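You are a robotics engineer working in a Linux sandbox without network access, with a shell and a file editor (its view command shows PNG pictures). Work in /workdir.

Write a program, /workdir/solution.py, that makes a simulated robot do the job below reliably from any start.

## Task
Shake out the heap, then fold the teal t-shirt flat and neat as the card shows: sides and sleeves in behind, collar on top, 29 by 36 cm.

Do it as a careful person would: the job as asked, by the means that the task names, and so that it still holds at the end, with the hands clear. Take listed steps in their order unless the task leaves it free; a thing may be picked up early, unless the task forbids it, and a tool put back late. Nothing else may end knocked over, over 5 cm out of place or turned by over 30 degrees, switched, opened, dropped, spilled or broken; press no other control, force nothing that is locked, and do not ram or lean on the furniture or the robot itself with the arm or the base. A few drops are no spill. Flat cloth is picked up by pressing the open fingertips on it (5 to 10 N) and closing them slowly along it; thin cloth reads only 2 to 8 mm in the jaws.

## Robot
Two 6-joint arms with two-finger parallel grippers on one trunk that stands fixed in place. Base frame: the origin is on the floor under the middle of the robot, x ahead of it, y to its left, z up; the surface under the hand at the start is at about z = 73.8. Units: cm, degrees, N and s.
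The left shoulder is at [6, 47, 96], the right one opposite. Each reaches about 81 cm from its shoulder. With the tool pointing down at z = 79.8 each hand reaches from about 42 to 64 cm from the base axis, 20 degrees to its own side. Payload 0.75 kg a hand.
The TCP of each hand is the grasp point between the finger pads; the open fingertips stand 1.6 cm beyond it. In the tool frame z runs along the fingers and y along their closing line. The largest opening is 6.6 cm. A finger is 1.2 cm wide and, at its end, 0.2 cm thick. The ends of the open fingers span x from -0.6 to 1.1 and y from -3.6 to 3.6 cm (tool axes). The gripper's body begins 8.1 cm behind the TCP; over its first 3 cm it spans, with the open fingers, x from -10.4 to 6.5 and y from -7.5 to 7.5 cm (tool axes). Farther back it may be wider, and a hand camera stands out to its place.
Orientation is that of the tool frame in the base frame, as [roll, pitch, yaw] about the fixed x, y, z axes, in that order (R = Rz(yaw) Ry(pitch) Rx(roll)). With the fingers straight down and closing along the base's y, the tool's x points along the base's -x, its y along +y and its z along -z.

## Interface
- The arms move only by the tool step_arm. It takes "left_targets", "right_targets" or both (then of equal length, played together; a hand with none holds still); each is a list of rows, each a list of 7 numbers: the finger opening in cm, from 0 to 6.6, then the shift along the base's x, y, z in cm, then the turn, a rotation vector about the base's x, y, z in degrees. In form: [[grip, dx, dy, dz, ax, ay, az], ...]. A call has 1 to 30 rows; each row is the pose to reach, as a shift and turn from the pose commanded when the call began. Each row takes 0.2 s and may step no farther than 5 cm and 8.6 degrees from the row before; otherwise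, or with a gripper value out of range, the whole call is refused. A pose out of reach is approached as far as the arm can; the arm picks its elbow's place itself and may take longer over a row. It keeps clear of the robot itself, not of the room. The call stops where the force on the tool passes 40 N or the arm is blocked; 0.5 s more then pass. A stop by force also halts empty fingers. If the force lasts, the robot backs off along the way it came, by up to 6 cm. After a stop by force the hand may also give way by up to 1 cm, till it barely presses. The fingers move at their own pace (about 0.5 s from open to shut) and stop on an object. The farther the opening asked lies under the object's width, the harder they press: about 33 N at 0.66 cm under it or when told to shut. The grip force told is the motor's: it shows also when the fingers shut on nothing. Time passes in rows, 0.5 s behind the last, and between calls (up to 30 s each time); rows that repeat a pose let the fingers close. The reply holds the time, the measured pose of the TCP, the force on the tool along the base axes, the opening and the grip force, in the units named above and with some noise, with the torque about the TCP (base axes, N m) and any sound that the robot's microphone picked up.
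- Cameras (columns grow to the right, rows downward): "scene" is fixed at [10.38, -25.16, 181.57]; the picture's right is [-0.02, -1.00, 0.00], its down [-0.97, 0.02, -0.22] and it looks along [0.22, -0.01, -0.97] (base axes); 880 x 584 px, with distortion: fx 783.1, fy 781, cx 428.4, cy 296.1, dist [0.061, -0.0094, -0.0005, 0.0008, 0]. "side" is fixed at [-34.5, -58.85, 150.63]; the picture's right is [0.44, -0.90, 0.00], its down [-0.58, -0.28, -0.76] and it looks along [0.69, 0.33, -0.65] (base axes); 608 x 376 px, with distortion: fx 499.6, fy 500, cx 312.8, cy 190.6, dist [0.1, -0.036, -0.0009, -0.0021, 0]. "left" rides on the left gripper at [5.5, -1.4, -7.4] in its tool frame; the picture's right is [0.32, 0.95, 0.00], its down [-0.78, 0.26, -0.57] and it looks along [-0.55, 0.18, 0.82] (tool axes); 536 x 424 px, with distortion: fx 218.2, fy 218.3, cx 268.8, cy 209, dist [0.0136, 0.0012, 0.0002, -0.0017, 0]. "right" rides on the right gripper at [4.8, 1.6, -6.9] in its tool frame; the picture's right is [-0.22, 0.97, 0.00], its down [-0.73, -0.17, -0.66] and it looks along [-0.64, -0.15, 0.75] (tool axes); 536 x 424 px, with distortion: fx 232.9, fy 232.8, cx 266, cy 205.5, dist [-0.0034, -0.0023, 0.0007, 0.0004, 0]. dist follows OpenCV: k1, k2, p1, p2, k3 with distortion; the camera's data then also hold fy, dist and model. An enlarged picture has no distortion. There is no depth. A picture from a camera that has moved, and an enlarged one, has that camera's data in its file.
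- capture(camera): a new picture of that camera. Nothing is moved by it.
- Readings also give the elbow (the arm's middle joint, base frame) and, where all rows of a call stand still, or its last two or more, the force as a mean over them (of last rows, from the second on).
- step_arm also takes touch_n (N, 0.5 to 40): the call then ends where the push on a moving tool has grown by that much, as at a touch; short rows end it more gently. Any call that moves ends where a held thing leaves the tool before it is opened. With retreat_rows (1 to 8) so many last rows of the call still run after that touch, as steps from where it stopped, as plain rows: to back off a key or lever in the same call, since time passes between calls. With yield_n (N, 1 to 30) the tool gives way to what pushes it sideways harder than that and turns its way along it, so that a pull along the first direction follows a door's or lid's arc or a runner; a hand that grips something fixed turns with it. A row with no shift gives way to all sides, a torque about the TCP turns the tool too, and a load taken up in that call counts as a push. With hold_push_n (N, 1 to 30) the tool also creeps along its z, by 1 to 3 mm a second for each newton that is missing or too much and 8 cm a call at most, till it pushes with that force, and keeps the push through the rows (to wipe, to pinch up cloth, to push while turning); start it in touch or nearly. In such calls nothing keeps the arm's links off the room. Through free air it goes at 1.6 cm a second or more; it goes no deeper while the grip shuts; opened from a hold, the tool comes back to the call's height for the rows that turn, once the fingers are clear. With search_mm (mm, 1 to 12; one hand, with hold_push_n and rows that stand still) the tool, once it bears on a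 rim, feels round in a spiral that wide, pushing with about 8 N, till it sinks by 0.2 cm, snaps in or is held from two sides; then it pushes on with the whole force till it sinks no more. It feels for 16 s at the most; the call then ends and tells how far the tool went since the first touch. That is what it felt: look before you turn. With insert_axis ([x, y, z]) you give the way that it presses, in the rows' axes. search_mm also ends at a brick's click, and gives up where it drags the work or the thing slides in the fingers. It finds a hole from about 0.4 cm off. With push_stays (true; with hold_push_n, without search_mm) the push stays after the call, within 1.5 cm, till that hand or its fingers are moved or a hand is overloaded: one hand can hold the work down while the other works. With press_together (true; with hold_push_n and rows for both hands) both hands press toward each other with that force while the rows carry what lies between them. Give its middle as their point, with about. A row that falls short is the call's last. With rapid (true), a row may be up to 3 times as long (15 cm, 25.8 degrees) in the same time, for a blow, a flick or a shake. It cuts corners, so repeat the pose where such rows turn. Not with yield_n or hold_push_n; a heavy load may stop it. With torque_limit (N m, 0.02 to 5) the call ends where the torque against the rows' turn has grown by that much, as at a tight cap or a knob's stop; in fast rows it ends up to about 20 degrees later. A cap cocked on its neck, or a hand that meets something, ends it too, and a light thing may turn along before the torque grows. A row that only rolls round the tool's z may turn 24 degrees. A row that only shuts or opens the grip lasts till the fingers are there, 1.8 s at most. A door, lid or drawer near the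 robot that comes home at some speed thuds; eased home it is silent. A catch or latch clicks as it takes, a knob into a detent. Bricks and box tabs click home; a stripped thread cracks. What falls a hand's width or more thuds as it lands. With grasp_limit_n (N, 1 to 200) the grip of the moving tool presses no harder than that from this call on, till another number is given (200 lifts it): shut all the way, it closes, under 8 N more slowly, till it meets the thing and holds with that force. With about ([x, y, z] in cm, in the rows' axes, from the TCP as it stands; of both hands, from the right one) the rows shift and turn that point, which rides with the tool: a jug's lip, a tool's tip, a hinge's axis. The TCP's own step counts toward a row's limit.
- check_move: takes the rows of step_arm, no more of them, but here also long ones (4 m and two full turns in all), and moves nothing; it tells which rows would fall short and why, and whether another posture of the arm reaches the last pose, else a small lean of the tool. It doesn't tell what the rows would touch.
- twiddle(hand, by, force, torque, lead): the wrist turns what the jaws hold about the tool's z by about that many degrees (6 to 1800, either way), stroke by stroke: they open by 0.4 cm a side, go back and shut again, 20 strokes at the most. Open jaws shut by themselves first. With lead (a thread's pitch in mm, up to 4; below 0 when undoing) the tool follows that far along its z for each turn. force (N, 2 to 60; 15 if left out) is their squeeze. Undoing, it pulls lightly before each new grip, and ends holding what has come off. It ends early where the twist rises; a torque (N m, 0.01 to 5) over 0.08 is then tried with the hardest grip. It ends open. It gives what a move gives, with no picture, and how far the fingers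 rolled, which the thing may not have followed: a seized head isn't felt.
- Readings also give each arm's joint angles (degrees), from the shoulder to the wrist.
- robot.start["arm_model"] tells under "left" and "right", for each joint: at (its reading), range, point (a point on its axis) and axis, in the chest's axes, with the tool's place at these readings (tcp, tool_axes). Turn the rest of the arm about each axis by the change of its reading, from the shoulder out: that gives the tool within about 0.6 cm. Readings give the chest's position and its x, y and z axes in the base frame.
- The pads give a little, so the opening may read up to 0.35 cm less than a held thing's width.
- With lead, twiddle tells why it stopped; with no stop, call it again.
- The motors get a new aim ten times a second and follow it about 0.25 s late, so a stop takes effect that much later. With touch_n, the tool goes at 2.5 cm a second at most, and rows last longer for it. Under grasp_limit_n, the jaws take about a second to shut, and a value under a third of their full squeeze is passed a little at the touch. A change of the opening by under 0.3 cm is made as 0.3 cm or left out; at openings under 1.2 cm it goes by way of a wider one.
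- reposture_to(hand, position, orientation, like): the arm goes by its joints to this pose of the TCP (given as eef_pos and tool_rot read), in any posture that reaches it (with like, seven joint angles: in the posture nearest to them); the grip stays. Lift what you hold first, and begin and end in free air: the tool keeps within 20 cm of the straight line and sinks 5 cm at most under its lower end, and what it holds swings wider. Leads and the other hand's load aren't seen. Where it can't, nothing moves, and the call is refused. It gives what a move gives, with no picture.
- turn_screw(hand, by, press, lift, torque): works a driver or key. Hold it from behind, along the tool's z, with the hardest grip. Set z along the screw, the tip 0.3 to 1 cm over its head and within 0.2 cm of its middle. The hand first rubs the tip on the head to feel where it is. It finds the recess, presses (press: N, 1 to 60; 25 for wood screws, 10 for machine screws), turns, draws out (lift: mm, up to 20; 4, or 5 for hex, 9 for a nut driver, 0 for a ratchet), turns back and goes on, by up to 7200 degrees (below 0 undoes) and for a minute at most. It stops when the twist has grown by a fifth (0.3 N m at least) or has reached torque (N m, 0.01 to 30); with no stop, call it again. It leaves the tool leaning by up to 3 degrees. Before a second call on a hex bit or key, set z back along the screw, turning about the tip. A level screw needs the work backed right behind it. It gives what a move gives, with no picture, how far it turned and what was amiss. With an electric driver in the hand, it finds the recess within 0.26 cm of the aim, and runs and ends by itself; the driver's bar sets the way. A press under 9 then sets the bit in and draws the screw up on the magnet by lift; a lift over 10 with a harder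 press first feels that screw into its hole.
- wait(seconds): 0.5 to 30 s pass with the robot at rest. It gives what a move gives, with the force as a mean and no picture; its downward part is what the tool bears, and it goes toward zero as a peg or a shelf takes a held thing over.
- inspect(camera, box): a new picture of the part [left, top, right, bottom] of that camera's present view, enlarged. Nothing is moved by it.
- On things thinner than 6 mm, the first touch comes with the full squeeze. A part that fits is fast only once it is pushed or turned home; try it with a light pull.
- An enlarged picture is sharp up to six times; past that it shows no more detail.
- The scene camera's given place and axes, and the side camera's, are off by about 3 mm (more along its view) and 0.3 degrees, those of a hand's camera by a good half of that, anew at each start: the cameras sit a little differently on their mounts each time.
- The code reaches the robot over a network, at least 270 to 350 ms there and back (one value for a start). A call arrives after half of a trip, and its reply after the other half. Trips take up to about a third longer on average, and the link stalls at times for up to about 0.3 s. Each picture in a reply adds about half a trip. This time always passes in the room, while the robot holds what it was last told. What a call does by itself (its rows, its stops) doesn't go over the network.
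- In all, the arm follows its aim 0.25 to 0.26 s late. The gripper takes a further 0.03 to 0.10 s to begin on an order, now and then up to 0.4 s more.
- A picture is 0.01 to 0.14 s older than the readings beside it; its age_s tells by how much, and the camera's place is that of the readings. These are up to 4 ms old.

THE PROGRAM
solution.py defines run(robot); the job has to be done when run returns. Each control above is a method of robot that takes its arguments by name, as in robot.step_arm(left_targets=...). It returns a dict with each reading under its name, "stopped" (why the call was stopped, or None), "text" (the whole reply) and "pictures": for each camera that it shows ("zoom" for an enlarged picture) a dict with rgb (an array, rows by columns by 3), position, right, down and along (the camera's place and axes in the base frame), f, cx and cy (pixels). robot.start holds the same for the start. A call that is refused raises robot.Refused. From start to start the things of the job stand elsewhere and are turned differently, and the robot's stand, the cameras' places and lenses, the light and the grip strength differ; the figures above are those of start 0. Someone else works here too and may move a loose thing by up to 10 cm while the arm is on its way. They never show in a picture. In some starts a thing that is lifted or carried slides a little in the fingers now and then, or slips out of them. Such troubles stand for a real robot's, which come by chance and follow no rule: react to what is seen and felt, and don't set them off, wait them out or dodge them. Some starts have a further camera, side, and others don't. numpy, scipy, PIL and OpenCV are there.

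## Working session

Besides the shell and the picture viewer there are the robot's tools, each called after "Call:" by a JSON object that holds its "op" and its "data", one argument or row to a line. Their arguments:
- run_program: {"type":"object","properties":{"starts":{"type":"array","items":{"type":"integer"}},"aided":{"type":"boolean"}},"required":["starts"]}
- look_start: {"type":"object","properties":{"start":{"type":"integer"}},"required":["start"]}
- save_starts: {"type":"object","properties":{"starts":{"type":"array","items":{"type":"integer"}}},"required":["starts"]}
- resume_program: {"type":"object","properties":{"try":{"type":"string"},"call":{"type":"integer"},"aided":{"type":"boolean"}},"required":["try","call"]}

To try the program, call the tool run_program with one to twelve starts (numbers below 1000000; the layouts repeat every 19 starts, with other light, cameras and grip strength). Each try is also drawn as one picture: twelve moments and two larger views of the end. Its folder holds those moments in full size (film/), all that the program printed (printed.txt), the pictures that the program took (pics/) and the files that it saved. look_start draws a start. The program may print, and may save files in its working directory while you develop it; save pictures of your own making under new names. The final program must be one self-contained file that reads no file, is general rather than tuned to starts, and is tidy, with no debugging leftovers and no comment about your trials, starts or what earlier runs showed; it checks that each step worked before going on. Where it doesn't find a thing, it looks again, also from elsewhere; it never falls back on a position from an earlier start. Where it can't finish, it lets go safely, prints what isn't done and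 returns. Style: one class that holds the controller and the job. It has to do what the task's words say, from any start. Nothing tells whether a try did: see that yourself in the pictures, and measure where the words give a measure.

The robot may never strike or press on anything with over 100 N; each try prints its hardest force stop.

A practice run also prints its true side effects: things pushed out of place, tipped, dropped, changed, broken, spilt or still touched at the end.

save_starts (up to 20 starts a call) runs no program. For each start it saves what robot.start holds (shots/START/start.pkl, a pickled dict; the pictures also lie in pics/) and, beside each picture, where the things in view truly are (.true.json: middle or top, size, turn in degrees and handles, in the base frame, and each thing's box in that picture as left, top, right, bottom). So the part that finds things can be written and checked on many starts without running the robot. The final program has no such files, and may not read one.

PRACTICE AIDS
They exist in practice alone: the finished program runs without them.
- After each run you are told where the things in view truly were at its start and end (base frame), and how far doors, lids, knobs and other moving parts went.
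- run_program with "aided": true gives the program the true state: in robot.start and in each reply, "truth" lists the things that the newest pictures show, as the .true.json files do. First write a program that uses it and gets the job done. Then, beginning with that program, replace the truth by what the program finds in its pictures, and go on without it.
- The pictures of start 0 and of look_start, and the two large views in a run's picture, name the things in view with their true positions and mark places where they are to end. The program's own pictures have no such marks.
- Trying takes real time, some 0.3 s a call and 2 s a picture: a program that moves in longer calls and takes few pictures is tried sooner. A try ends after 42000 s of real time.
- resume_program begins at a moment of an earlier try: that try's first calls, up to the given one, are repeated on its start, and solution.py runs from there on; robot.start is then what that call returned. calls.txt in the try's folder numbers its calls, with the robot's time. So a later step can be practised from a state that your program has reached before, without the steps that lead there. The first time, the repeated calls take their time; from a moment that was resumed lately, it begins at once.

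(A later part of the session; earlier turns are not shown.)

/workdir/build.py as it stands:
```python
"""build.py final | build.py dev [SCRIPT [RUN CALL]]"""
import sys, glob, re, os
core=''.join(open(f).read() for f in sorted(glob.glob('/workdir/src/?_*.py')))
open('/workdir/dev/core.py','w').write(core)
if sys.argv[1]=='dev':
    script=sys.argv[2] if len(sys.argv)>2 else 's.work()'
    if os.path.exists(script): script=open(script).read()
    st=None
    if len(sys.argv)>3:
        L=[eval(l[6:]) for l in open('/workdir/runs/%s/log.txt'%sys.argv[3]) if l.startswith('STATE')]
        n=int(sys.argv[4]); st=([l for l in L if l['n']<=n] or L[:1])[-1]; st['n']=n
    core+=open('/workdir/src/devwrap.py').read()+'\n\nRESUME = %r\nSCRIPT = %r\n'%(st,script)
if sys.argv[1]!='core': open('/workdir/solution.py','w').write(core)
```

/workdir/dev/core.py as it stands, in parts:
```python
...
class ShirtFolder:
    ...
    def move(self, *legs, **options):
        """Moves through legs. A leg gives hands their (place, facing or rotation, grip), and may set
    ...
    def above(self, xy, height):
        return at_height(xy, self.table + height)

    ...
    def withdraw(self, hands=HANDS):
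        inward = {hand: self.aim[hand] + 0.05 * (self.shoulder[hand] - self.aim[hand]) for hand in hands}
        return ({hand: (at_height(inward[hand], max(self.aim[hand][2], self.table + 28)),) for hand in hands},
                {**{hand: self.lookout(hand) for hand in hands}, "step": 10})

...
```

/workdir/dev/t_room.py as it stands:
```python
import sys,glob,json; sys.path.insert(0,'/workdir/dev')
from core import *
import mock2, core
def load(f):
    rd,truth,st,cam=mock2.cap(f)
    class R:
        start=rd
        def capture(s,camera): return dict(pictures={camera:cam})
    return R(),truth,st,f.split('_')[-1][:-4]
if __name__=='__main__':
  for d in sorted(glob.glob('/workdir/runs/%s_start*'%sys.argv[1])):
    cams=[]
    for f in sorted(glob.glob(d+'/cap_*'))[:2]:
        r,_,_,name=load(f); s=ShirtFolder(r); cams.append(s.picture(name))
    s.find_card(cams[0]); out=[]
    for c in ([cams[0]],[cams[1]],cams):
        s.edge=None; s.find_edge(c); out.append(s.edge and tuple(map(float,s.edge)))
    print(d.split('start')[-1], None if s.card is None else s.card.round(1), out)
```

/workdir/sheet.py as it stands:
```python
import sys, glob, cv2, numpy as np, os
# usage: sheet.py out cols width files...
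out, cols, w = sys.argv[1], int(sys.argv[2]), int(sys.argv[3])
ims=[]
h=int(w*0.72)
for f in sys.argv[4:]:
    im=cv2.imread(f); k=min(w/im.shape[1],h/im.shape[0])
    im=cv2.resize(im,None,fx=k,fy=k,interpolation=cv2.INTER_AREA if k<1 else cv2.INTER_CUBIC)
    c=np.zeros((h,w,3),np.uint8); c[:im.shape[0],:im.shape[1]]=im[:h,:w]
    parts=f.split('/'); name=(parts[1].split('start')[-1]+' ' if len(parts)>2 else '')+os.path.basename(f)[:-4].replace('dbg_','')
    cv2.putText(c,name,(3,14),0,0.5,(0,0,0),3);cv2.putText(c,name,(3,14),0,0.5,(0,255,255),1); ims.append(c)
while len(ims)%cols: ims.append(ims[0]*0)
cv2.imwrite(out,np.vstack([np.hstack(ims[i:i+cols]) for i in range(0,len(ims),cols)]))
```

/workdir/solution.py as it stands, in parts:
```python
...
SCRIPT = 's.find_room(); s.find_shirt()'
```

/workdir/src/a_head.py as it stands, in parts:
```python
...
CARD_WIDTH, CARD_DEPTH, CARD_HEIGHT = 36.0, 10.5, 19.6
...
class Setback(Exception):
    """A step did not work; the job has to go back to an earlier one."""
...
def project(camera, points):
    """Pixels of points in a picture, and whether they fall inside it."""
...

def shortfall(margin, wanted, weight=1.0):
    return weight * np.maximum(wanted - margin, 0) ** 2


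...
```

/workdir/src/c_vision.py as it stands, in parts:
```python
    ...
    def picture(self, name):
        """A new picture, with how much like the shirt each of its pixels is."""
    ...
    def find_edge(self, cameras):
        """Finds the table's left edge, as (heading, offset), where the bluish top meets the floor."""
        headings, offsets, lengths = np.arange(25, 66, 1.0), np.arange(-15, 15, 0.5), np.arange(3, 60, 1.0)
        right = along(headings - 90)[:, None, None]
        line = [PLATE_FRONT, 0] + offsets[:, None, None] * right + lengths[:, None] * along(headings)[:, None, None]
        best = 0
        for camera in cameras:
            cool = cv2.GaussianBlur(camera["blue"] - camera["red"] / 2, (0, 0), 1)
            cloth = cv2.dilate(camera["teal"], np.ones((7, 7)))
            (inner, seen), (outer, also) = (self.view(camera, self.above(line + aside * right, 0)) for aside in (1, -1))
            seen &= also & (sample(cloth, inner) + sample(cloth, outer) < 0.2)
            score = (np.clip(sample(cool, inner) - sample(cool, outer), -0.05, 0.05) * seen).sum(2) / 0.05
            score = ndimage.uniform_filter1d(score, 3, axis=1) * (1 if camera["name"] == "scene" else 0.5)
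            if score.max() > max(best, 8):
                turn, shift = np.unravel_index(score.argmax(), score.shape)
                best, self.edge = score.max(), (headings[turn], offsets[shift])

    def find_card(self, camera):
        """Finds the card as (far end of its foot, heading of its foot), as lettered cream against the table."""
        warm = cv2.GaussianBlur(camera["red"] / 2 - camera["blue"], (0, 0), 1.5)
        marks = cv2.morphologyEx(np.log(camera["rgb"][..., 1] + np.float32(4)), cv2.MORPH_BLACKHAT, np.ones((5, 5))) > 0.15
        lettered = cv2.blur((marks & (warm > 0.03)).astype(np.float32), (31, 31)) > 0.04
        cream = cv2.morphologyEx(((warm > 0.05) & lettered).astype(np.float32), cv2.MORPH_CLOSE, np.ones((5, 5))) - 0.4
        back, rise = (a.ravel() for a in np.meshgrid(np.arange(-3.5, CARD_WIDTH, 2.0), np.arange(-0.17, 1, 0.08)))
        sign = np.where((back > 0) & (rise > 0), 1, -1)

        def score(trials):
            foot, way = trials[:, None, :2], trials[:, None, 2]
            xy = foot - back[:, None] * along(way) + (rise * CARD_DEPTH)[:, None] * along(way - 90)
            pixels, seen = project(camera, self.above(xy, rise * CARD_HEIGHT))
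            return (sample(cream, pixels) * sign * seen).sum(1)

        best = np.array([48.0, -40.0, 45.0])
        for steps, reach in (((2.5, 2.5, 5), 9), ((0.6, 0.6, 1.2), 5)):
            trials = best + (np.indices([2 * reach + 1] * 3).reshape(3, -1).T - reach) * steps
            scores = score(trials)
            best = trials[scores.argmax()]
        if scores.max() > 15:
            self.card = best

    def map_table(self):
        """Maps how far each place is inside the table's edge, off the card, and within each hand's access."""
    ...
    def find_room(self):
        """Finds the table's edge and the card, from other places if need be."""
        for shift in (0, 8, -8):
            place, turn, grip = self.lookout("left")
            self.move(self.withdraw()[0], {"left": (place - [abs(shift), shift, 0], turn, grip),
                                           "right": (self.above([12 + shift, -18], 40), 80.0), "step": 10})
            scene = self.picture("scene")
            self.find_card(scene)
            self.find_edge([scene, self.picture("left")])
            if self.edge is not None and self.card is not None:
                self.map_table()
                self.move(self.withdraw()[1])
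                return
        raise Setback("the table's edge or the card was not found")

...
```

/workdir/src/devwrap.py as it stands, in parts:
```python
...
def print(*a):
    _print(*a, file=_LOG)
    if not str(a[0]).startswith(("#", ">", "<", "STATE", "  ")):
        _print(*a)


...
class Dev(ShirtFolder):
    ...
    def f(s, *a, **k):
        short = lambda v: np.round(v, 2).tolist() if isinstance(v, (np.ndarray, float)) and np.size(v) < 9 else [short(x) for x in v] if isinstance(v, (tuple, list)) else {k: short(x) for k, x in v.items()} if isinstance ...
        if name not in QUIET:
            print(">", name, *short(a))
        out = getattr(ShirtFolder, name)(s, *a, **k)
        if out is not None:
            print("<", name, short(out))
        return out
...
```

View /workdir/view/a.png

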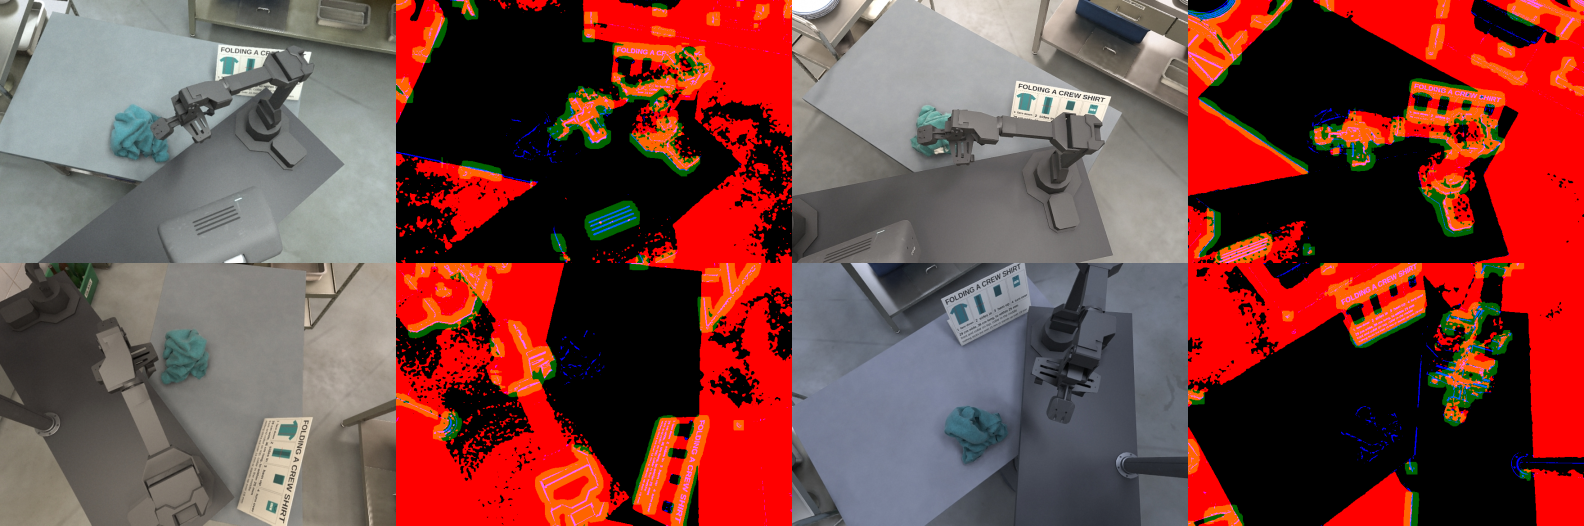

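```bash
cd /workdir && python3 - <<'E'
p='src/c_vision.py'; s=open(p).read()
a=s.index('        marks = cv2.morph'); b=s.index('        back, rise =')
s=s[:a]+'''        light = np.log(camera["rgb"][..., 0] + np.float32(4))
        light -= np.median(light[(abs(warm) < 0.03) & (light > np.percentile(light, 35))])
        paper = cv2.morphologyEx(light, cv2.MORPH_CLOSE, np.ones((5, 5)))
        cream = (warm > 0.05) & (paper > -0.1)
        cream &= cv2.blur((cream & (paper - light > 0.15)).astype(np.float32), (31, 31)) > 0.04
        cream = np.float32(cream - 0.4 * (paper > -0.3))
'''+s[b:]
s=s.replace('''        best = 0
        for camera in cameras:''','''        for camera in cameras:''')
s=s.replace('''            score = ndimage.uniform_filter1d(score, 3, axis=1) * (1 if camera["name"] == "scene" else 0.5)
            if score.max() > max(best, 8):
                turn, shift = np.unravel_index(score.argmax(), score.shape)
                best, self.edge = score.max(), (headings[turn], offsets[shift])
''','''            score = ndimage.uniform_filter1d(score, 3, axis=1)
            if score.max() > 8:
                turn, shift = np.unravel_index(score.argmax(), score.shape)
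                self.edge = headings[turn], offsets[shift]
                return
''')
open(p,'w').write(s)
E
python3 build.py dev; python3 dev/t_room.py 022
```

```text
1 [ 53.6 -35.   35. ] [(47.0, -2.0), (51.0, 2.0), (47.0, -2.0)]
12 [ 52.4 -37.5  36.2] [(50.0, -2.0), (49.0, 0.0), (50.0, -2.0)]
13 [ 44.3 -44.4  35. ] [(40.0, -0.5), (47.0, 3.0), (40.0, -0.5)]
14 [ 49.2 -42.5  51.4] [(47.0, -2.0), (50.0, -1.5), (47.0, -2.0)]
15 [ 47.5 -57.5  -4.8] [(37.0, 0.0), (45.0, 4.0), (37.0, 0.0)]
17 [ 47.4 -36.9  37.4] [(49.0, -2.0), (47.0, -3.5), (49.0, -2.0)]
3 [ 47.5 -46.2  30. ] [(44.0, 0.5), (46.0, 2.5), (44.0, 0.5)]
35 [ 56.2 -40.   25. ] [(43.0, 1.5), (42.0, 4.0), (43.0, 1.5)]
4 [ 49.2 -48.1  35.2] [(37.0, 0.5), (36.0, -4.5), (37.0, 0.5)]
5 [ 42.4 -36.9  50. ] [(49.0, 0.5), (47.0, -2.0), (49.0, 0.5)]
7 [ 48.6 -37.5  45. ] [(45.0, -1.0), (43.0, -1.0), (45.0, -1.0)]
9 [ 33.6 -37.5  67.6] [(46.0, -1.0), (43.0, -4.5), (46.0, -1.0)]
```

```bash
cd /workdir && python3 - <<'E'
p='src/c_vision.py'; s=open(p).read()
a=s.index('    def find_card('); b=s.index('        back, rise =')
s=s[:a]+'''    def find_card(self, cameras):
        """Finds the card as (far end of its foot, heading of its foot), in scene pictures with the arm in several places."""
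        cream = np.max([card_likeness(camera) for camera in cameras], 0)
'''+s[b:]
s=s.replace("project(camera, self.above(xy, rise * CARD_HEIGHT))","project(cameras[0], self.above(xy, rise * CARD_HEIGHT))")
a=s.index('            scene = self.picture("scene")\n            self.find_card'); b=s.index('        raise Setback("the table\'s edge')
s=s[:a]+'''            scene = self.picture("scene")
            self.find_edge([scene, self.picture("left")])
            self.move(self.withdraw()[1])
            self.find_card([scene, self.picture("scene")])
            if self.edge is not None and self.card is not None:
                self.map_table()
                return
'''+s[b:]
open(p,'w').write(s)
p='src/a_head.py'; s=open(p).read()
s=s.replace('''def shortfall(''','''def card_likeness(camera):
    """Positive where a picture shows lettered cream paper, negative elsewhere."""
    warm = cv2.GaussianBlur(camera["red"] / 2 - camera["blue"], (0, 0), 1.5)
    light = np.log(camera["rgb"][..., 0] + np.float32(4))
    light -= np.median(light[(abs(warm) < 0.03) & (light > np.percentile(light, 35))])
    paper = cv2.morphologyEx(light, cv2.MORPH_CLOSE, np.ones((5, 5)))
    cream = (warm > 0.05) & (paper > -0.1)
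    cream &= cv2.blur((cream & (paper - light > 0.15)).astype(np.float32), (31, 31)) > 0.04
    return cream - np.float32(0.35)


def shortfall(''')
open(p,'w').write(s)
p='dev/t_room.py'; s=open(p).read()
s=s.replace("[:2]:","[:3]:").replace("s.find_card(cams[0])","s.find_card([cams[0],cams[2]])").replace(",cams):",",cams[:2]):"); open(p,'w').write(s)
E
python3 build.py dev; python3 dev/t_room.py 022; python3 dev/mock2.py 0 | tail -3; cat /tmp/mock/log.txt | grep -c .
```

```text
1 [ 53.6 -35.   35. ] [(47.0, -2.0), (51.0, 2.0), (47.0, -2.0)]
12 [ 52.4 -37.5  36.2] [(50.0, -2.0), (49.0, 0.0), (50.0, -2.0)]
13 [ 44.3 -44.4  35. ] [(40.0, -0.5), (47.0, 3.0), (40.0, -0.5)]
14 [ 49.2 -42.5  51.4] [(49.0, -1.0), (50.0, -1.5), (49.0, -1.0)]
15 [ 32.3 -45.   45.2] [(37.0, 0.0), (45.0, 4.0), (37.0, 0.0)]
17 [ 47.4 -36.9  37.4] [(49.0, -2.0), (47.0, -3.5), (49.0, -2.0)]
3 [ 47.9 -45.7  31.2] [(44.0, 0.0), (46.0, 2.5), (44.0, 0.0)]
35 [ 56.8 -40.   26.2] [(43.0, 1.5), (40.0, 2.5), (43.0, 1.5)]
4 [ 48.  -47.5  37.6] [(37.0, 0.5), (36.0, -4.5), (37.0, 0.5)]
5 [ 43.6 -36.9  43.8] [(49.0, 0.5), (47.0, -2.0), (49.0, 0.5)]
7 [ 48.6 -37.5  45. ] [(45.0, -1.0), (43.0, -1.0), (45.0, -1.0)]
9 [ 31.8 -36.9  68.6] [(46.0, -1.0), (43.0, -4.5), (46.0, -1.0)]
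69
```

Call:
{"op": "run_program", "data": {
  "starts": [1,3,5,9,12,13,17,35],
  "aided": true
}}

```text
start 1: the program crashed; ended at 80 s after 35 calls; force stops 0; side effects: none; picture: runs/023_start1/film.png
truly, at the start (base frame, cm): teal t-shirt middle [34.7, -4.2, 79.2], its own corners (two of the hem, then the upper outer ends) [[31.3, 4.3, 74.0], [31.9, 1.3, 73.9], [24.9, -1.8, 76.4], [26.2, -2.0, 73.9]], the middle of its top edge [36.2, -6.9, 82.5], 10% lying open
truly, at the end (base frame, cm): teal t-shirt middle [63.7, -3.6, 74.9], its own corners (two of the hem, then the upper outer ends) [[44.7, 14.4, 74.0], [68.3, 32.1, 74.7], [47.9, 1.1, 73.9], [61.3, -31.8, 74.5]], the middle of its top edge [62.1, -29.7, 74.0], 48% lying open; folding card middle [43.0, -51.7, 83.6], turned -145.0 degrees
Traceback (most recent call last):
  File "solution.py", line 763, in run
    exec(SCRIPT, {**globals(), "s": s})
    ~~~~^^^^^^^^^^^^^^^^^^^^^^^^^^^^^^^
  File "<string>", line 1, in <module>
  File "solution.py", line 747, in f
    out = getattr(ShirtFolder, name)(s, *a, **k)
  File "solution.py", line 645, in work
    self.spread(min(self.hold_far_ends(), 80) - 10)
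    ~~~~~~~~~~~^^^^^^^^^^^^^^^^^^^^^^^^^^^^^^^^^^^^
  File "solution.py", line 747, in f
    out = getattr(ShirtFolder, name)(s, *a, **k)
  File "solution.py", line 639, in spread
    self.lay_away(*self.best_place(range(-10, 31, 2), cost), span, 48, 2 * half)
    ~~~~~~~~~~~~~^^^^^^^^^^^^^^^^^^^^^^^^^^^^^^^^^^^^^^^^^^^^^^^^^^^^^^^^^^^^^^^
  File "solution.py", line 747, in f
    out = getattr(ShirtFolder, name)(s, *a, **k)
  File "solution.py", line 626, in lay_away
    self.let_go()
    ~~~~~~~~~~~^^
  File "solution.py", line 366, in let_go
    self.move({hand: (self.aim[hand] + 0.3 * SIDE[hand] * line, self.turn[hand], 3.5) for hand in HANDS} | {"rows": 3},
    ~~~~~~~~~^^^^^^^^^^^^^^^^^^^^^^^^^^^^^^^^^^^^^^^^^^^^^^^^^^^^^^^^^^^^^^^^^^^^^^^^^^^^^^^^^^^^^^^^^^^^^^^^^^^^^^^^^^
  File "solution.py", line 260, in move
    self.play(rows, options)
    ~~~~~~~~~^^^^^^^^^^^^^^^
  File "solution.py", line 277, in play
    raise Setback(reply["stopped"])
<run_path>.Setback: stopped in row 9 (left hand): the arm was blocked; the commanded pose is now the measured one

start 3: the program crashed; ended at 87 s after 41 calls; force stops 1, the hardest at 47 N; side effects: none; picture: runs/023_start3/film.png
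truly, at the start (base frame, cm): teal t-shirt middle [38.3, -3.2, 77.8], its own corners (two of the hem, then the upper outer ends) [[31.3, 3.0, 73.8], [40.4, -2.7, 73.5], [23.7, -6.1, 74.5], [37.9, 5.9, 73.5]], the middle of its top edge [43.6, -13.3, 73.8], 12% lying open; folding card middle [36.0, -61.6, 83.2], turned -149.0 degrees
truly, at the end (base frame, cm): teal t-shirt middle [59.5, -2.0, 74.0], its own corners (two of the hem, then the upper outer ends) [[45.6, -11.0, 74.2], [72.6, -41.7, 73.6], [38.0, -16.9, 73.5], [73.2, 34.8, 74.1]], the middle of its top edge [43.6, 17.6, 73.6], 59% lying open; folding card middle [36.0, -61.6, 83.2], turned -149.0 degrees
Traceback (most recent call last):
  File "solution.py", line 763, in run
    exec(SCRIPT, {**globals(), "s": s})
    ~~~~^^^^^^^^^^^^^^^^^^^^^^^^^^^^^^^
  File "<string>", line 1, in <module>
  File "solution.py", line 747, in f
    out = getattr(ShirtFolder, name)(s, *a, **k)
  File "solution.py", line 645, in work
    self.spread(min(self.hold_far_ends(), 80) - 10)
    ~~~~~~~~~~~^^^^^^^^^^^^^^^^^^^^^^^^^^^^^^^^^^^^
  File "solution.py", line 747, in f
    out = getattr(ShirtFolder, name)(s, *a, **k)
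  File "solution.py", line 639, in spread
    self.lay_away(*self.best_place(range(-10, 31, 2), cost), span, 48, 2 * half)
    ~~~~~~~~~~~~~^^^^^^^^^^^^^^^^^^^^^^^^^^^^^^^^^^^^^^^^^^^^^^^^^^^^^^^^^^^^^^^
  File "solution.py", line 747, in f
    out = getattr(ShirtFolder, name)(s, *a, **k)
  File "solution.py", line 626, in lay_away
    self.let_go()
    ~~~~~~~~~~~^^
  File "solution.py", line 366, in let_go
    self.move({hand: (self.aim[hand] + 0.3 * SIDE[hand] * line, self.turn[hand], 3.5) for hand in HANDS} | {"rows": 3},
    ~~~~~~~~~^^^^^^^^^^^^^^^^^^^^^^^^^^^^^^^^^^^^^^^^^^^^^^^^^^^^^^^^^^^^^^^^^^^^^^^^^^^^^^^^^^^^^^^^^^^^^^^^^^^^^^^^^^
  File "solution.py", line 260, in move
    self.play(rows, options)
    ~~~~~~~~~^^^^^^^^^^^^^^^
  File "solution.py", line 277, in play
    raise Setback(reply["stopped"])
<run_path>.Setback: stopped in row 9 (left hand): the force on the tool passed its limit at 47 N (the readings are from after the stop); the commanded pose is now the measured one

start 5: the program ran to its end; ended at 93 s after 41 calls; force stops 0; side effects: none; picture: runs/023_start5/film.png
truly, at the start (base frame, cm): teal t-shirt middle [39.4, -5.8, 79.4], its own corners (two of the hem, then the upper outer ends) [[43.0, -14.2, 74.2], [42.3, -11.2, 74.2], [49.2, -7.9, 76.6], [47.9, -7.7, 74.1]], the middle of its top edge [37.8, -3.1, 82.8], 10% lying open; folding card middle [36.3, -55.1, 83.8], turned -136.0 degrees
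truly, at the end (base frame, cm): teal t-shirt middle [57.5, -3.0, 74.7], its own corners (two of the hem, then the upper outer ends) [[43.2, 4.5, 75.9], [71.6, 37.8, 74.5], [36.6, 10.5, 74.6], [73.3, -38.3, 75.4]], the middle of its top edge [41.2, -23.0, 74.2], 60% lying open; folding card middle [36.3, -55.1, 83.8], turned -136.0 degrees

start 9: the program ran to its end; ended at 92 s after 43 calls; force stops 0; side effects: none; picture: runs/023_start9/film.png
truly, at the start (base frame, cm): teal t-shirt middle [34.4, -8.9, 77.6], its own corners (two of the hem, then the upper outer ends) [[41.6, -14.9, 73.6], [32.3, -9.5, 73.4], [48.9, -5.5, 74.4], [35.1, -18.0, 73.3]], the middle of its top edge [28.8, 1.1, 73.7], 12% lying open; folding card middle [32.5, -56.7, 83.0], turned -112.0 degrees
truly, at the end (base frame, cm): teal t-shirt middle [60.7, -1.9, 74.0], its own corners (two of the hem, then the upper outer ends) [[74.9, -39.9, 73.4], [50.9, -11.8, 73.4], [72.9, 35.1, 74.9], [35.8, -14.6, 73.3]], the middle of its top edge [46.6, 19.7, 73.4], 59% lying open; folding card middle [32.5, -56.7, 83.0], turned -112.0 degrees

start 12: the program crashed; ended at 70 s after 32 calls; force stops 0; side effects: crew shirt is still touched; picture: runs/023_start12/film.png
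truly, at the start (base frame, cm): teal t-shirt middle [37.6, -0.5, 79.1], its own corners (two of the hem, then the upper outer ends) [[29.9, 4.9, 75.1], [39.6, 0.2, 74.9], [23.4, -5.0, 75.9], [36.1, 8.5, 74.9]], the middle of its top edge [44.0, -10.0, 75.2], 12% lying open
truly, at the end (base frame, cm): teal t-shirt middle [53.5, 36.2, 89.9], its own corners (two of the hem, then the upper outer ends) [[66.5, 41.1, 75.9], [53.4, 20.9, 74.9], [58.9, 33.8, 74.9], [51.7, 32.6, 128.1]], the middle of its top edge [58.1, 35.7, 93.6], 12% lying open
Traceback (most recent call last):
  File "solution.py", line 763, in run
    exec(SCRIPT, {**globals(), "s": s})
    ~~~~^^^^^^^^^^^^^^^^^^^^^^^^^^^^^^^
  File "<string>", line 1, in <module>
  File "solution.py", line 747, in f
    out = getattr(ShirtFolder, name)(s, *a, **k)
  File "solution.py", line 645, in work
    self.spread(min(self.hold_far_ends(), 80) - 10)
    ~~~~~~~~~~~^^^^^^^^^^^^^^^^^^^^^^^^^^^^^^^^^^^^
  File "solution.py", line 747, in f
    out = getattr(ShirtFolder, name)(s, *a, **k)
  File "solution.py", line 630, in spread
    span = self.hang_out(slack, 50)
  File "solution.py", line 747, in f
    out = getattr(ShirtFolder, name)(s, *a, **k)
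  File "solution.py", line 612, in hang_out
    self.move(self.pair(centre, 0, span, height))
    ~~~~~~~~~^^^^^^^^^^^^^^^^^^^^^^^^^^^^^^^^^^^^
  File "solution.py", line 260, in move
    self.play(rows, options)
    ~~~~~~~~~^^^^^^^^^^^^^^^
  File "solution.py", line 277, in play
    raise Setback(reply["stopped"])
<run_path>.Setback: stopped in row 1 (right hand): the held thing left the tool; the commanded pose is now the measured one

start 13: the program ran to its end; ended at 85 s after 39 calls; force stops 0; side effects: none; picture: runs/023_start13/film.png
truly, at the start (base frame, cm): teal t-shirt middle [34.3, -8.3, 78.5], its own corners (two of the hem, then the upper outer ends) [[31.8, 0.6, 73.3], [32.1, -2.5, 73.3], [24.8, -4.8, 75.7], [26.1, -5.1, 73.2]], the middle of its top edge [35.5, -11.1, 81.9], 10% lying open
truly, at the end (base frame, cm): teal t-shirt middle [63.2, -8.6, 74.1], its own corners (two of the hem, then the upper outer ends) [[37.1, 16.7, 73.3], [69.5, 29.2, 73.8], [70.6, -20.4, 74.4], [48.5, -35.3, 73.2]], the middle of its top edge [70.5, -37.5, 74.4], 57% lying open; folding card middle [34.5, -60.7, 82.9], turned -146.0 degrees

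start 17: the program crashed; ended at 76 s after 35 calls; force stops 0; side effects: crew shirt is still touched; picture: runs/023_start17/film.png
truly, at the start (base frame, cm): teal t-shirt middle [35.0, -5.5, 77.9], its own corners (two of the hem, then the upper outer ends) [[42.6, -10.9, 73.9], [32.9, -6.2, 73.7], [49.2, -1.1, 74.7], [36.3, -14.5, 73.6]], the middle of its top edge [28.7, 4.1, 74.0], 12% lying open; folding card middle [37.4, -53.2, 83.3], turned -144.0 degrees
truly, at the end (base frame, cm): teal t-shirt middle [53.8, 39.8, 87.9], its own corners (two of the hem, then the upper outer ends) [[46.5, 40.0, 57.8], [57.3, 45.3, 76.0], [50.9, 35.5, 125.7], [51.6, 28.8, 75.8]], the middle of its top edge [45.1, 32.4, 88.8], 9% lying open
Traceback (most recent call last):
  File "solution.py", line 763, in run
    exec(SCRIPT, {**globals(), "s": s})
    ~~~~^^^^^^^^^^^^^^^^^^^^^^^^^^^^^^^
  File "<string>", line 1, in <module>
  File "solution.py", line 747, in f
    out = getattr(ShirtFolder, name)(s, *a, **k)
  File "solution.py", line 645, in work
    self.spread(min(self.hold_far_ends(), 80) - 10)
    ~~~~~~~~~~~^^^^^^^^^^^^^^^^^^^^^^^^^^^^^^^^^^^^
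  File "solution.py", line 747, in f
    out = getattr(ShirtFolder, name)(s, *a, **k)
  File "solution.py", line 630, in spread
    span = self.hang_out(slack, 50)
  File "solution.py", line 747, in f
    out = getattr(ShirtFolder, name)(s, *a, **k)
  File "solution.py", line 612, in hang_out
    self.move(self.pair(centre, 0, span, height))
    ~~~~~~~~~^^^^^^^^^^^^^^^^^^^^^^^^^^^^^^^^^^^^
  File "solution.py", line 260, in move
    self.play(rows, options)
    ~~~~~~~~~^^^^^^^^^^^^^^^
  File "solution.py", line 277, in play
    raise Setback(reply["stopped"])
<run_path>.Setback: stopped in row 1 (right hand): the held thing left the tool; the commanded pose is now the measured one

start 35: the program crashed; ended at 88 s after 38 calls; force stops 0; side effects: none; picture: runs/023_start35/film.png
truly, at the start (base frame, cm): teal t-shirt middle [38.8, -6.5, 77.5], its own corners (two of the hem, then the upper outer ends) [[31.6, -0.4, 73.5], [40.9, -5.9, 73.3], [24.2, -9.6, 74.3], [38.2, 2.6, 73.2]], the middle of its top edge [44.3, -16.5, 73.6], 12% lying open; folding card middle [43.4, -54.9, 82.9], turned -156.0 degrees
truly, at the end (base frame, cm): teal t-shirt middle [57.9, -6.2, 73.7], its own corners (two of the hem, then the upper outer ends) [[30.2, 11.8, 64.4], [25.0, -28.8, 74.5], [73.4, -38.9, 74.3], [72.0, 27.7, 74.8]], the middle of its top edge [64.8, -7.6, 73.7], 75% lying open; folding card middle [43.4, -54.9, 82.9], turned -156.0 degrees; long wash arm middle [75.4, 15.9, 43.5], turned -45.0 degrees; wash arm board middle [74.6, 15.0, 41.7], turned -135.0 degrees
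Traceback (most recent call last):
  File "solution.py", line 763, in run
    exec(SCRIPT, {**globals(), "s": s})
    ~~~~^^^^^^^^^^^^^^^^^^^^^^^^^^^^^^^
  File "<string>", line 1, in <module>
  File "solution.py", line 747, in f
    out = getattr(ShirtFolder, name)(s, *a, **k)
  File "solution.py", line 645, in work
    self.spread(min(self.hold_far_ends(), 80) - 10)
    ~~~~~~~~~~~^^^^^^^^^^^^^^^^^^^^^^^^^^^^^^^^^^^^
  File "solution.py", line 747, in f
    out = getattr(ShirtFolder, name)(s, *a, **k)
  File "solution.py", line 639, in spread
    self.lay_away(*self.best_place(range(-10, 31, 2), cost), span, 48, 2 * half)
    ~~~~~~~~~~~~~^^^^^^^^^^^^^^^^^^^^^^^^^^^^^^^^^^^^^^^^^^^^^^^^^^^^^^^^^^^^^^^
  File "solution.py", line 747, in f
    out = getattr(ShirtFolder, name)(s, *a, **k)
  File "solution.py", line 626, in lay_away
    self.let_go()
    ~~~~~~~~~~~^^
  File "solution.py", line 366, in let_go
    self.move({hand: (self.aim[hand] + 0.3 * SIDE[hand] * line, self.turn[hand], 3.5) for hand in HANDS} | {"rows": 3},
    ~~~~~~~~~^^^^^^^^^^^^^^^^^^^^^^^^^^^^^^^^^^^^^^^^^^^^^^^^^^^^^^^^^^^^^^^^^^^^^^^^^^^^^^^^^^^^^^^^^^^^^^^^^^^^^^^^^^
  File "solution.py", line 260, in move
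    self.play(rows, options)
    ~~~~~~~~~^^^^^^^^^^^^^^^
  File "solution.py", line 277, in play
    raise Setback(reply["stopped"])
<run_path>.Setback: stopped in row 9 (left hand): the arm was blocked; the commanded pose is now the measured one
```

```bash
cd /workdir && python3 - <<'E'
p='src/devwrap.py'; s=open(p).read()
s=s.replace('''    exec(SCRIPT, {**globals(), "s": s})''','''    try:
        exec(SCRIPT, {**globals(), "s": s})
    except Exception as e:
        import traceback
        print("  ", traceback.format_exc())
        print("EXC", repr(e)[:200], [f.name for f in traceback.extract_tb(e.__traceback__) if f.name != "f"][2:])''')
open(p,'w').write(s)
E
grep -v -E "^STATE|TRUTH" runs/023_start3/log.txt | cut -c1-230; for i in 12 17; do echo; tail -n 14 runs/023_start$i/log.txt | cut -c1-200; done; python3 sheet.py view/a.png 4 440 runs/023_start{5,9,13}/dbg_*.jpg
```

```text
> work
> find_room
#1 step_arm 2/2 t=2.2 | l [48.4 44.0 118.3] e[0.4 -0.0 0.5] F[-3.7 -0.7 -2.6] w6.61 g0 | r [12.1 -18.1 114.2] e[0.1 -0.1 0.5] F[-0.1 -2.2 -1.4] w6.61 g0
#2 scene 1/3
#3 left 1/4
#4 step_arm 2/6 t=5.1 | l [48.5 43.9 118.3] e[0.5 -0.1 0.5] F[-2.0 -0.4 -2.1] w6.61 g0 | r [47.5 -51.6 117.3] e[-0.5 0.4 -0.5] F[-3.6 0.7 -2.6] w6.61 g0
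#5 scene 1/7
#6 scene 2/9
#7 left 1/10
#8 right 1/11
> hold_far_ends
> take_heap
> pinch {'right': [[40.0, -2.5], 52.62]} 5.0
#9 step_arm 26/37 t=10.8 | r [40.0 -2.4 80.9] e[-0.0 0.1 0.5] F[0.2 1.0 2.8] w4.98 g0
#10 step_arm 67/104 t=13.2 | r [39.9 -2.8 79.7] e[-0.1 -0.3 -1.2] F[-1.9 -2.3 3.9] w4.98 g0
#11 step_arm 100/204 t=16.7 | r [40.0 -2.8 79.2] e[0.1 0.0 -0.5] F[0.5 0.4 2.0] w0.53 g6
< take_heap right
> dangle right
#12 step_arm 35/239 t=17.9 | r [40.0 -2.7 85.8] e[0.1 0.0 -2.0] F[0.9 0.2 -1.6] w0.53 g5
#13 step_arm 122/361 t=24.1 | l [16.8 22.2 112.1] e[0.4 0.1 0.3] F[1.0 -0.8 1.8] w6.61 g0 | r [32.3 -12.0 160.2] e[1.0 1.8 0.4] F[-0.7 -1.5 -5.0] w0.53 g5
#14 left 8/369
< dangle 37.5
> take_lowest right 37.5
#15 step_arm 77/446 t=28.5 | l [48.2 44.0 117.8] e[0.2 -0.0 -0.0] F[-4.4 0.3 -1.3] w6.61 g0 | r [62.6 -17.1 82.8] e[-0.5 0.0 -1.0] F[-3.4 -1.6 -0.4] w0.53 g5
#16 scene 9/455
> pinch {'left': [[29.86, -7.99], -66.54]}
#17 step_arm 87/542 t=32.5 | l [29.6 -7.5 77.7] e[-0.1 0.4 0.3] F[-0.4 0.5 1.0] w3.99 g0
#18 step_arm 55/597 t=35.0 | l [30.2 -8.0 75.5] e[0.4 -0.1 -2.1] F[-3.1 6.0 6.7] w3.99 g0
#19 step_arm 53/650 t=37.4 | l [30.1 -8.0 75.6] e[0.3 -0.1 0.0] F[1.9 -4.6 6.1] w3.99 g0
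#20 step_arm 80/731 t=40.7 | l [29.8 -8.1 75.6] e[-0.3 -0.1 -0.0] F[1.3 -1.9 7.0] w0.53 g4
> dangle left
#21 step_arm 37/767 t=42.1 | l [29.5 -7.2 85.5] e[-0.6 0.8 -2.3] F[1.6 -0.9 -1.8] w0.30 g33
#22 step_arm 111/879 t=48.2 | l [40.2 8.4 152.6] e[0.2 -0.9 -0.1] F[-2.0 3.1 -6.6] w0.30 g33 | r [20.9 -23.8 111.7] e[1.0 0.1 -0.0] F[0.9 -0.1 1.9] w6.61 g0
#23 right 5/884
< dangle 74.5
> take_lowest left 74.5
#24 step_arm 42/925 t=51.4 | l [67.2 25.5 117.8] e[-0.5 0.2 -0.5] F[-4.8 2.4 -3.3] w0.27 g33 | r [48.1 -51.9 117.2] e[0.1 0.1 -0.6] F[-2.9 2.0 -3.0] w6.61 g0
#25 scene 6/931
> pinch {'right': [[47.96, 2.11], 49.49]}
#26 step_arm 54/986 t=55.3 | r [47.5 1.6 76.0] e[-0.1 -0.1 -0.4] F[-1.5 -2.3 1.0] w3.99 g0
#27 step_arm 34/1020 t=57.7 | r [47.8 2.1 75.4] e[0.3 0.4 -0.6] F[-1.1 -1.3 4.0] w3.99 g0
#28 step_arm 63/1082 t=61.9 | r [47.3 2.7 75.4] e[-0.5 0.6 -0.0] F[1.3 3.5 6.3] w0.30 g33
< hold_far_ends 74.5
> spread 64.5
> hang_out 64.5 50
#29 step_arm 25/1107 t=63.6 | l [67.5 25.2 117.6] e[-0.2 -0.1 -0.6] F[-5.2 1.7 -4.0] w0.27 g34 | r [48.4 2.2 93.2] e[0.6 0.1 -2.5] F[1.0 -0.9 -0.4] w0.30 g33
#30 step_arm 43/1150 t=66.1 | l [50.5 28.8 128.5] e[0.5 -0.4 -1.2] F[0.5 0.0 -2.4] w0.27 g33 | r [51.2 -34.7 128.2] e[1.2 0.6 -1.5] F[1.7 1.8 0.4] w0.30 g33
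< tension 0.9
#31 step_arm 15/1165 t=67.3 | l [50.3 30.2 128.7] e[0.3 -0.6 -1.0] F[0.8 -1.6 -2.0] w0.27 g32 | r [51.2 -36.0 128.7] e[1.2 0.7 -1.1] F[2.9 1.7 1.6] w0.27 g33
< tension 1.65
#32 step_arm 14/1179 t=68.3 | l [50.4 31.7 128.9] e[0.4 -0.6 -0.8] F[5.2 -2.2 2.7] w0.27 g33 | r [50.7 -37.6 129.4] e[0.7 0.6 -0.3] F[-2.3 0.0 -3.9] w0.27 g33
< tension 1.1
#33 step_arm 11/1190 t=69.3 | l [50.1 33.1 129.1] e[0.1 -0.6 -0.6] F[-1.5 0.3 -4.0] w0.27 g33 | r [50.9 -39.0 129.3] e[0.9 0.7 -0.4] F[-0.3 0.0 -0.6] w0.27 g34
< tension -0.15
#34 step_arm 11/1201 t=70.3 | l [50.0 34.3 128.9] e[0.0 -0.9 -0.8] F[-1.0 -2.0 -3.1] w0.27 g33 | r [50.7 -40.3 129.5] e[0.7 0.9 -0.2] F[-1.2 1.2 -2.6] w0.27 g33
< tension 1.6
#35 step_arm 14/1215 t=71.6 | l [50.1 35.5 128.8] e[0.1 -1.2 -1.0] F[1.9 -1.7 -0.7] w0.27 g33 | r [50.7 -41.6 129.3] e[0.7 1.1 -0.4] F[-1.0 1.7 -3.5] w0.27 g33
< tension 1.7
#36 step_arm 16/1231 t=73.0 | l [49.7 36.9 129.4] e[-0.3 -1.4 -0.3] F[-0.6 -1.9 -1.3] w0.27 g33 | r [51.1 -42.9 128.9] e[1.1 1.4 -0.8] F[3.3 2.6 3.6] w0.27 g33
< tension 2.25
#37 step_arm 11/1242 t=74.1 | l [49.9 37.9 129.4] e[-0.1 -1.8 -0.3] F[1.8 -3.1 -0.3] w0.27 g33 | r [51.0 -43.9 128.9] e[1.0 1.8 -0.8] F[3.9 4.2 3.7] w0.27 g33
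< tension 3.65
#38 step_arm 13/1256 t=75.1 | l [49.5 38.9 129.5] e[-0.5 -2.4 -0.2] F[-2.6 -4.8 -4.2] w0.27 g33 | r [50.9 -45.0 129.2] e[0.9 2.3 -0.5] F[-1.4 5.4 -2.6] w0.27 g33
< tension 5.1
#39 step_arm 36/1292 t=78.0 | l [49.0 38.4 131.3] e[-1.0 -1.9 -0.4] F[-2.3 -3.2 -5.8] w0.27 g33 | r [50.5 -44.2 131.8] e[0.5 2.0 0.0] F[-2.3 3.5 -3.7] w0.27 g33
< hang_out 86.5
< best_place [[74.0, -5.0], 0.0]
> lay_away [74.0, -5.0] 0.0 86.5 48 78.64
#40 step_arm 67/1358 t=84.1 | l [73.3 33.9 76.1] e[-0.7 -0.4 -0.0] F[1.3 -0.4 3.1] w0.23 g34 | r [73.5 -43.8 75.5] e[-0.5 0.6 -0.6] F[-4.4 0.1 2.0] w0.23 g33
#41 step_arm 25/1383 t=87.2 | l [68.2 36.2 76.9] e[20.2 -7.8 -40.8] F[0.8 -0.6 0.2] w4.52 g0 | r [72.0 -45.4 90.4] e[24.0 6.6 -27.3] F[-0.7 -0.7 0.4] w4.52 g0 !! stopped in row 9 (left hand): the force on the tool passed its limit

#25 step_arm 57/964 t=54.7 | r [38.1 11.8 77.0] e[-0.1 -0.1 -0.5] F[-0.2 -0.4 1.4] w3.97 g0
#26 step_arm 44/1008 t=57.1 | r [38.3 12.4 76.6] e[0.2 0.4 -0.3] F[-2.6 -5.0 5.3] w3.97 g0
#27 step_arm 66/1074 t=61.3 | r [38.6 12.6 76.6] e[0.2 0.2 -0.0] F[-0.6 -0.4 7.2] w0.80 g7
< hold_far_ends 74.5
> spread 64.5
> hang_out 64.5 50
#28 step_arm 27/1101 t=62.9 | l [63.6 27.4 118.5] e[0.1 -0.3 -1.0] F[-3.2 1.9 -2.9] w0.38 g2 | r [38.3 12.6 93.6] e[-0.1 0.2 -3.4] F[0.7 1.2 -1.5] w0.65 g4
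#29 step_arm 44/1145 t=65.5 | l [50.9 28.2 129.4] e[0.9 -1.0 -1.6] F[1.7 -1.8 0.9] w0.40 g2 | r [50.8 -34.6 129.3] e[0.8 0.6 -1.7] F[2.1 1.1 -0.6] w0.63 g3
< tension 1.45
#30 step_arm 15/1160 t=66.5 | l [50.6 29.6 129.7] e[0.6 -1.2 -1.3] F[2.6 -3.6 3.3] w0.40 g3 | r [50.9 -35.8 129.6] e[0.9 0.9 -1.4] F[2.4 1.2 2.1] w0.63 g3
< tension 2.4
#31 step_arm 14/1174 t=67.6 | l [50.7 31.0 129.7] e[0.7 -1.3 -1.3] F[3.9 -2.4 3.7] w0.40 g3 | r [50.7 -37.0 129.8] e[0.7 1.2 -1.2] F[-1.1 1.7 -2.0] w0.63 g3
< tension 2.05
#32 step_arm 26/1201 t=69.5 | l [50.6 33.1 129.8] e[0.6 -0.6 -1.2] F[-1.8 0.3 -4.1] w0.38 g2 | r [50.9 -39.3 129.9] e[0.9 0.5 -1.0] F[-1.5 0.0 -2.1] w0.00 g16 !! stopped in row 1 (right hand): the hel

> spread 65.0
> hang_out 65.0 50
#29 step_arm 28/1171 t=68.0 | l [63.9 27.3 117.9] e[0.2 -0.2 -1.0] F[-5.1 1.3 -3.5] w0.40 g34 | r [43.7 10.3 92.8] e[0.2 -0.1 -3.2] F[1.6 0.6 -2.0] w0.65 g4
#30 step_arm 46/1217 t=70.8 | l [50.7 28.5 128.7] e[0.7 -1.0 -1.3] F[3.5 -1.9 3.9] w0.38 g33 | r [51.1 -34.8 128.6] e[1.1 0.7 -1.3] F[3.0 0.6 0.5] w0.62 g4
< tension 1.25
#31 step_arm 20/1237 t=72.0 | l [50.5 29.8 128.9] e[0.5 -1.2 -1.1] F[-1.3 -1.4 -1.5] w0.38 g33 | r [50.9 -36.0 129.1] e[0.9 1.0 -0.9] F[-0.8 2.1 -2.9] w0.62 g4
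< tension 1.75
#32 step_arm 16/1253 t=73.0 | l [50.7 30.9 128.7] e[0.7 -1.6 -1.2] F[3.0 -3.4 1.3] w0.38 g33 | r [51.0 -37.2 128.9] e[1.0 1.3 -1.0] F[4.7 3.8 4.1] w0.62 g4
< tension 3.6
#33 step_arm 17/1270 t=74.0 | l [50.4 32.0 128.7] e[0.4 -2.0 -1.2] F[-1.4 -3.2 -3.3] w0.38 g33 | r [50.6 -38.4 129.3] e[0.6 1.6 -0.6] F[-1.9 3.3 -4.0] w0.62 g4
< tension 3.25
#34 step_arm 17/1287 t=75.0 | l [50.7 34.7 128.9] e[0.7 -0.8 -1.0] F[4.2 -0.4 4.2] w0.38 g32 | r [51.1 -41.2 129.1] e[1.1 0.3 -0.8] F[4.6 -0.2 3.3] w0.53 g0
< tension 0.1
#35 step_arm 16/1303 t=76.0 | l [50.8 35.2 128.8] e[0.8 -1.8 -1.2] F[1.4 -0.8 -2.0] w0.38 g33 | r [50.9 -41.5 129.3] e[0.9 1.5 -0.7] F[-1.3 0.0 -1.8] w0.00 g24 !! stopped in row 1 (right hand): the he
```

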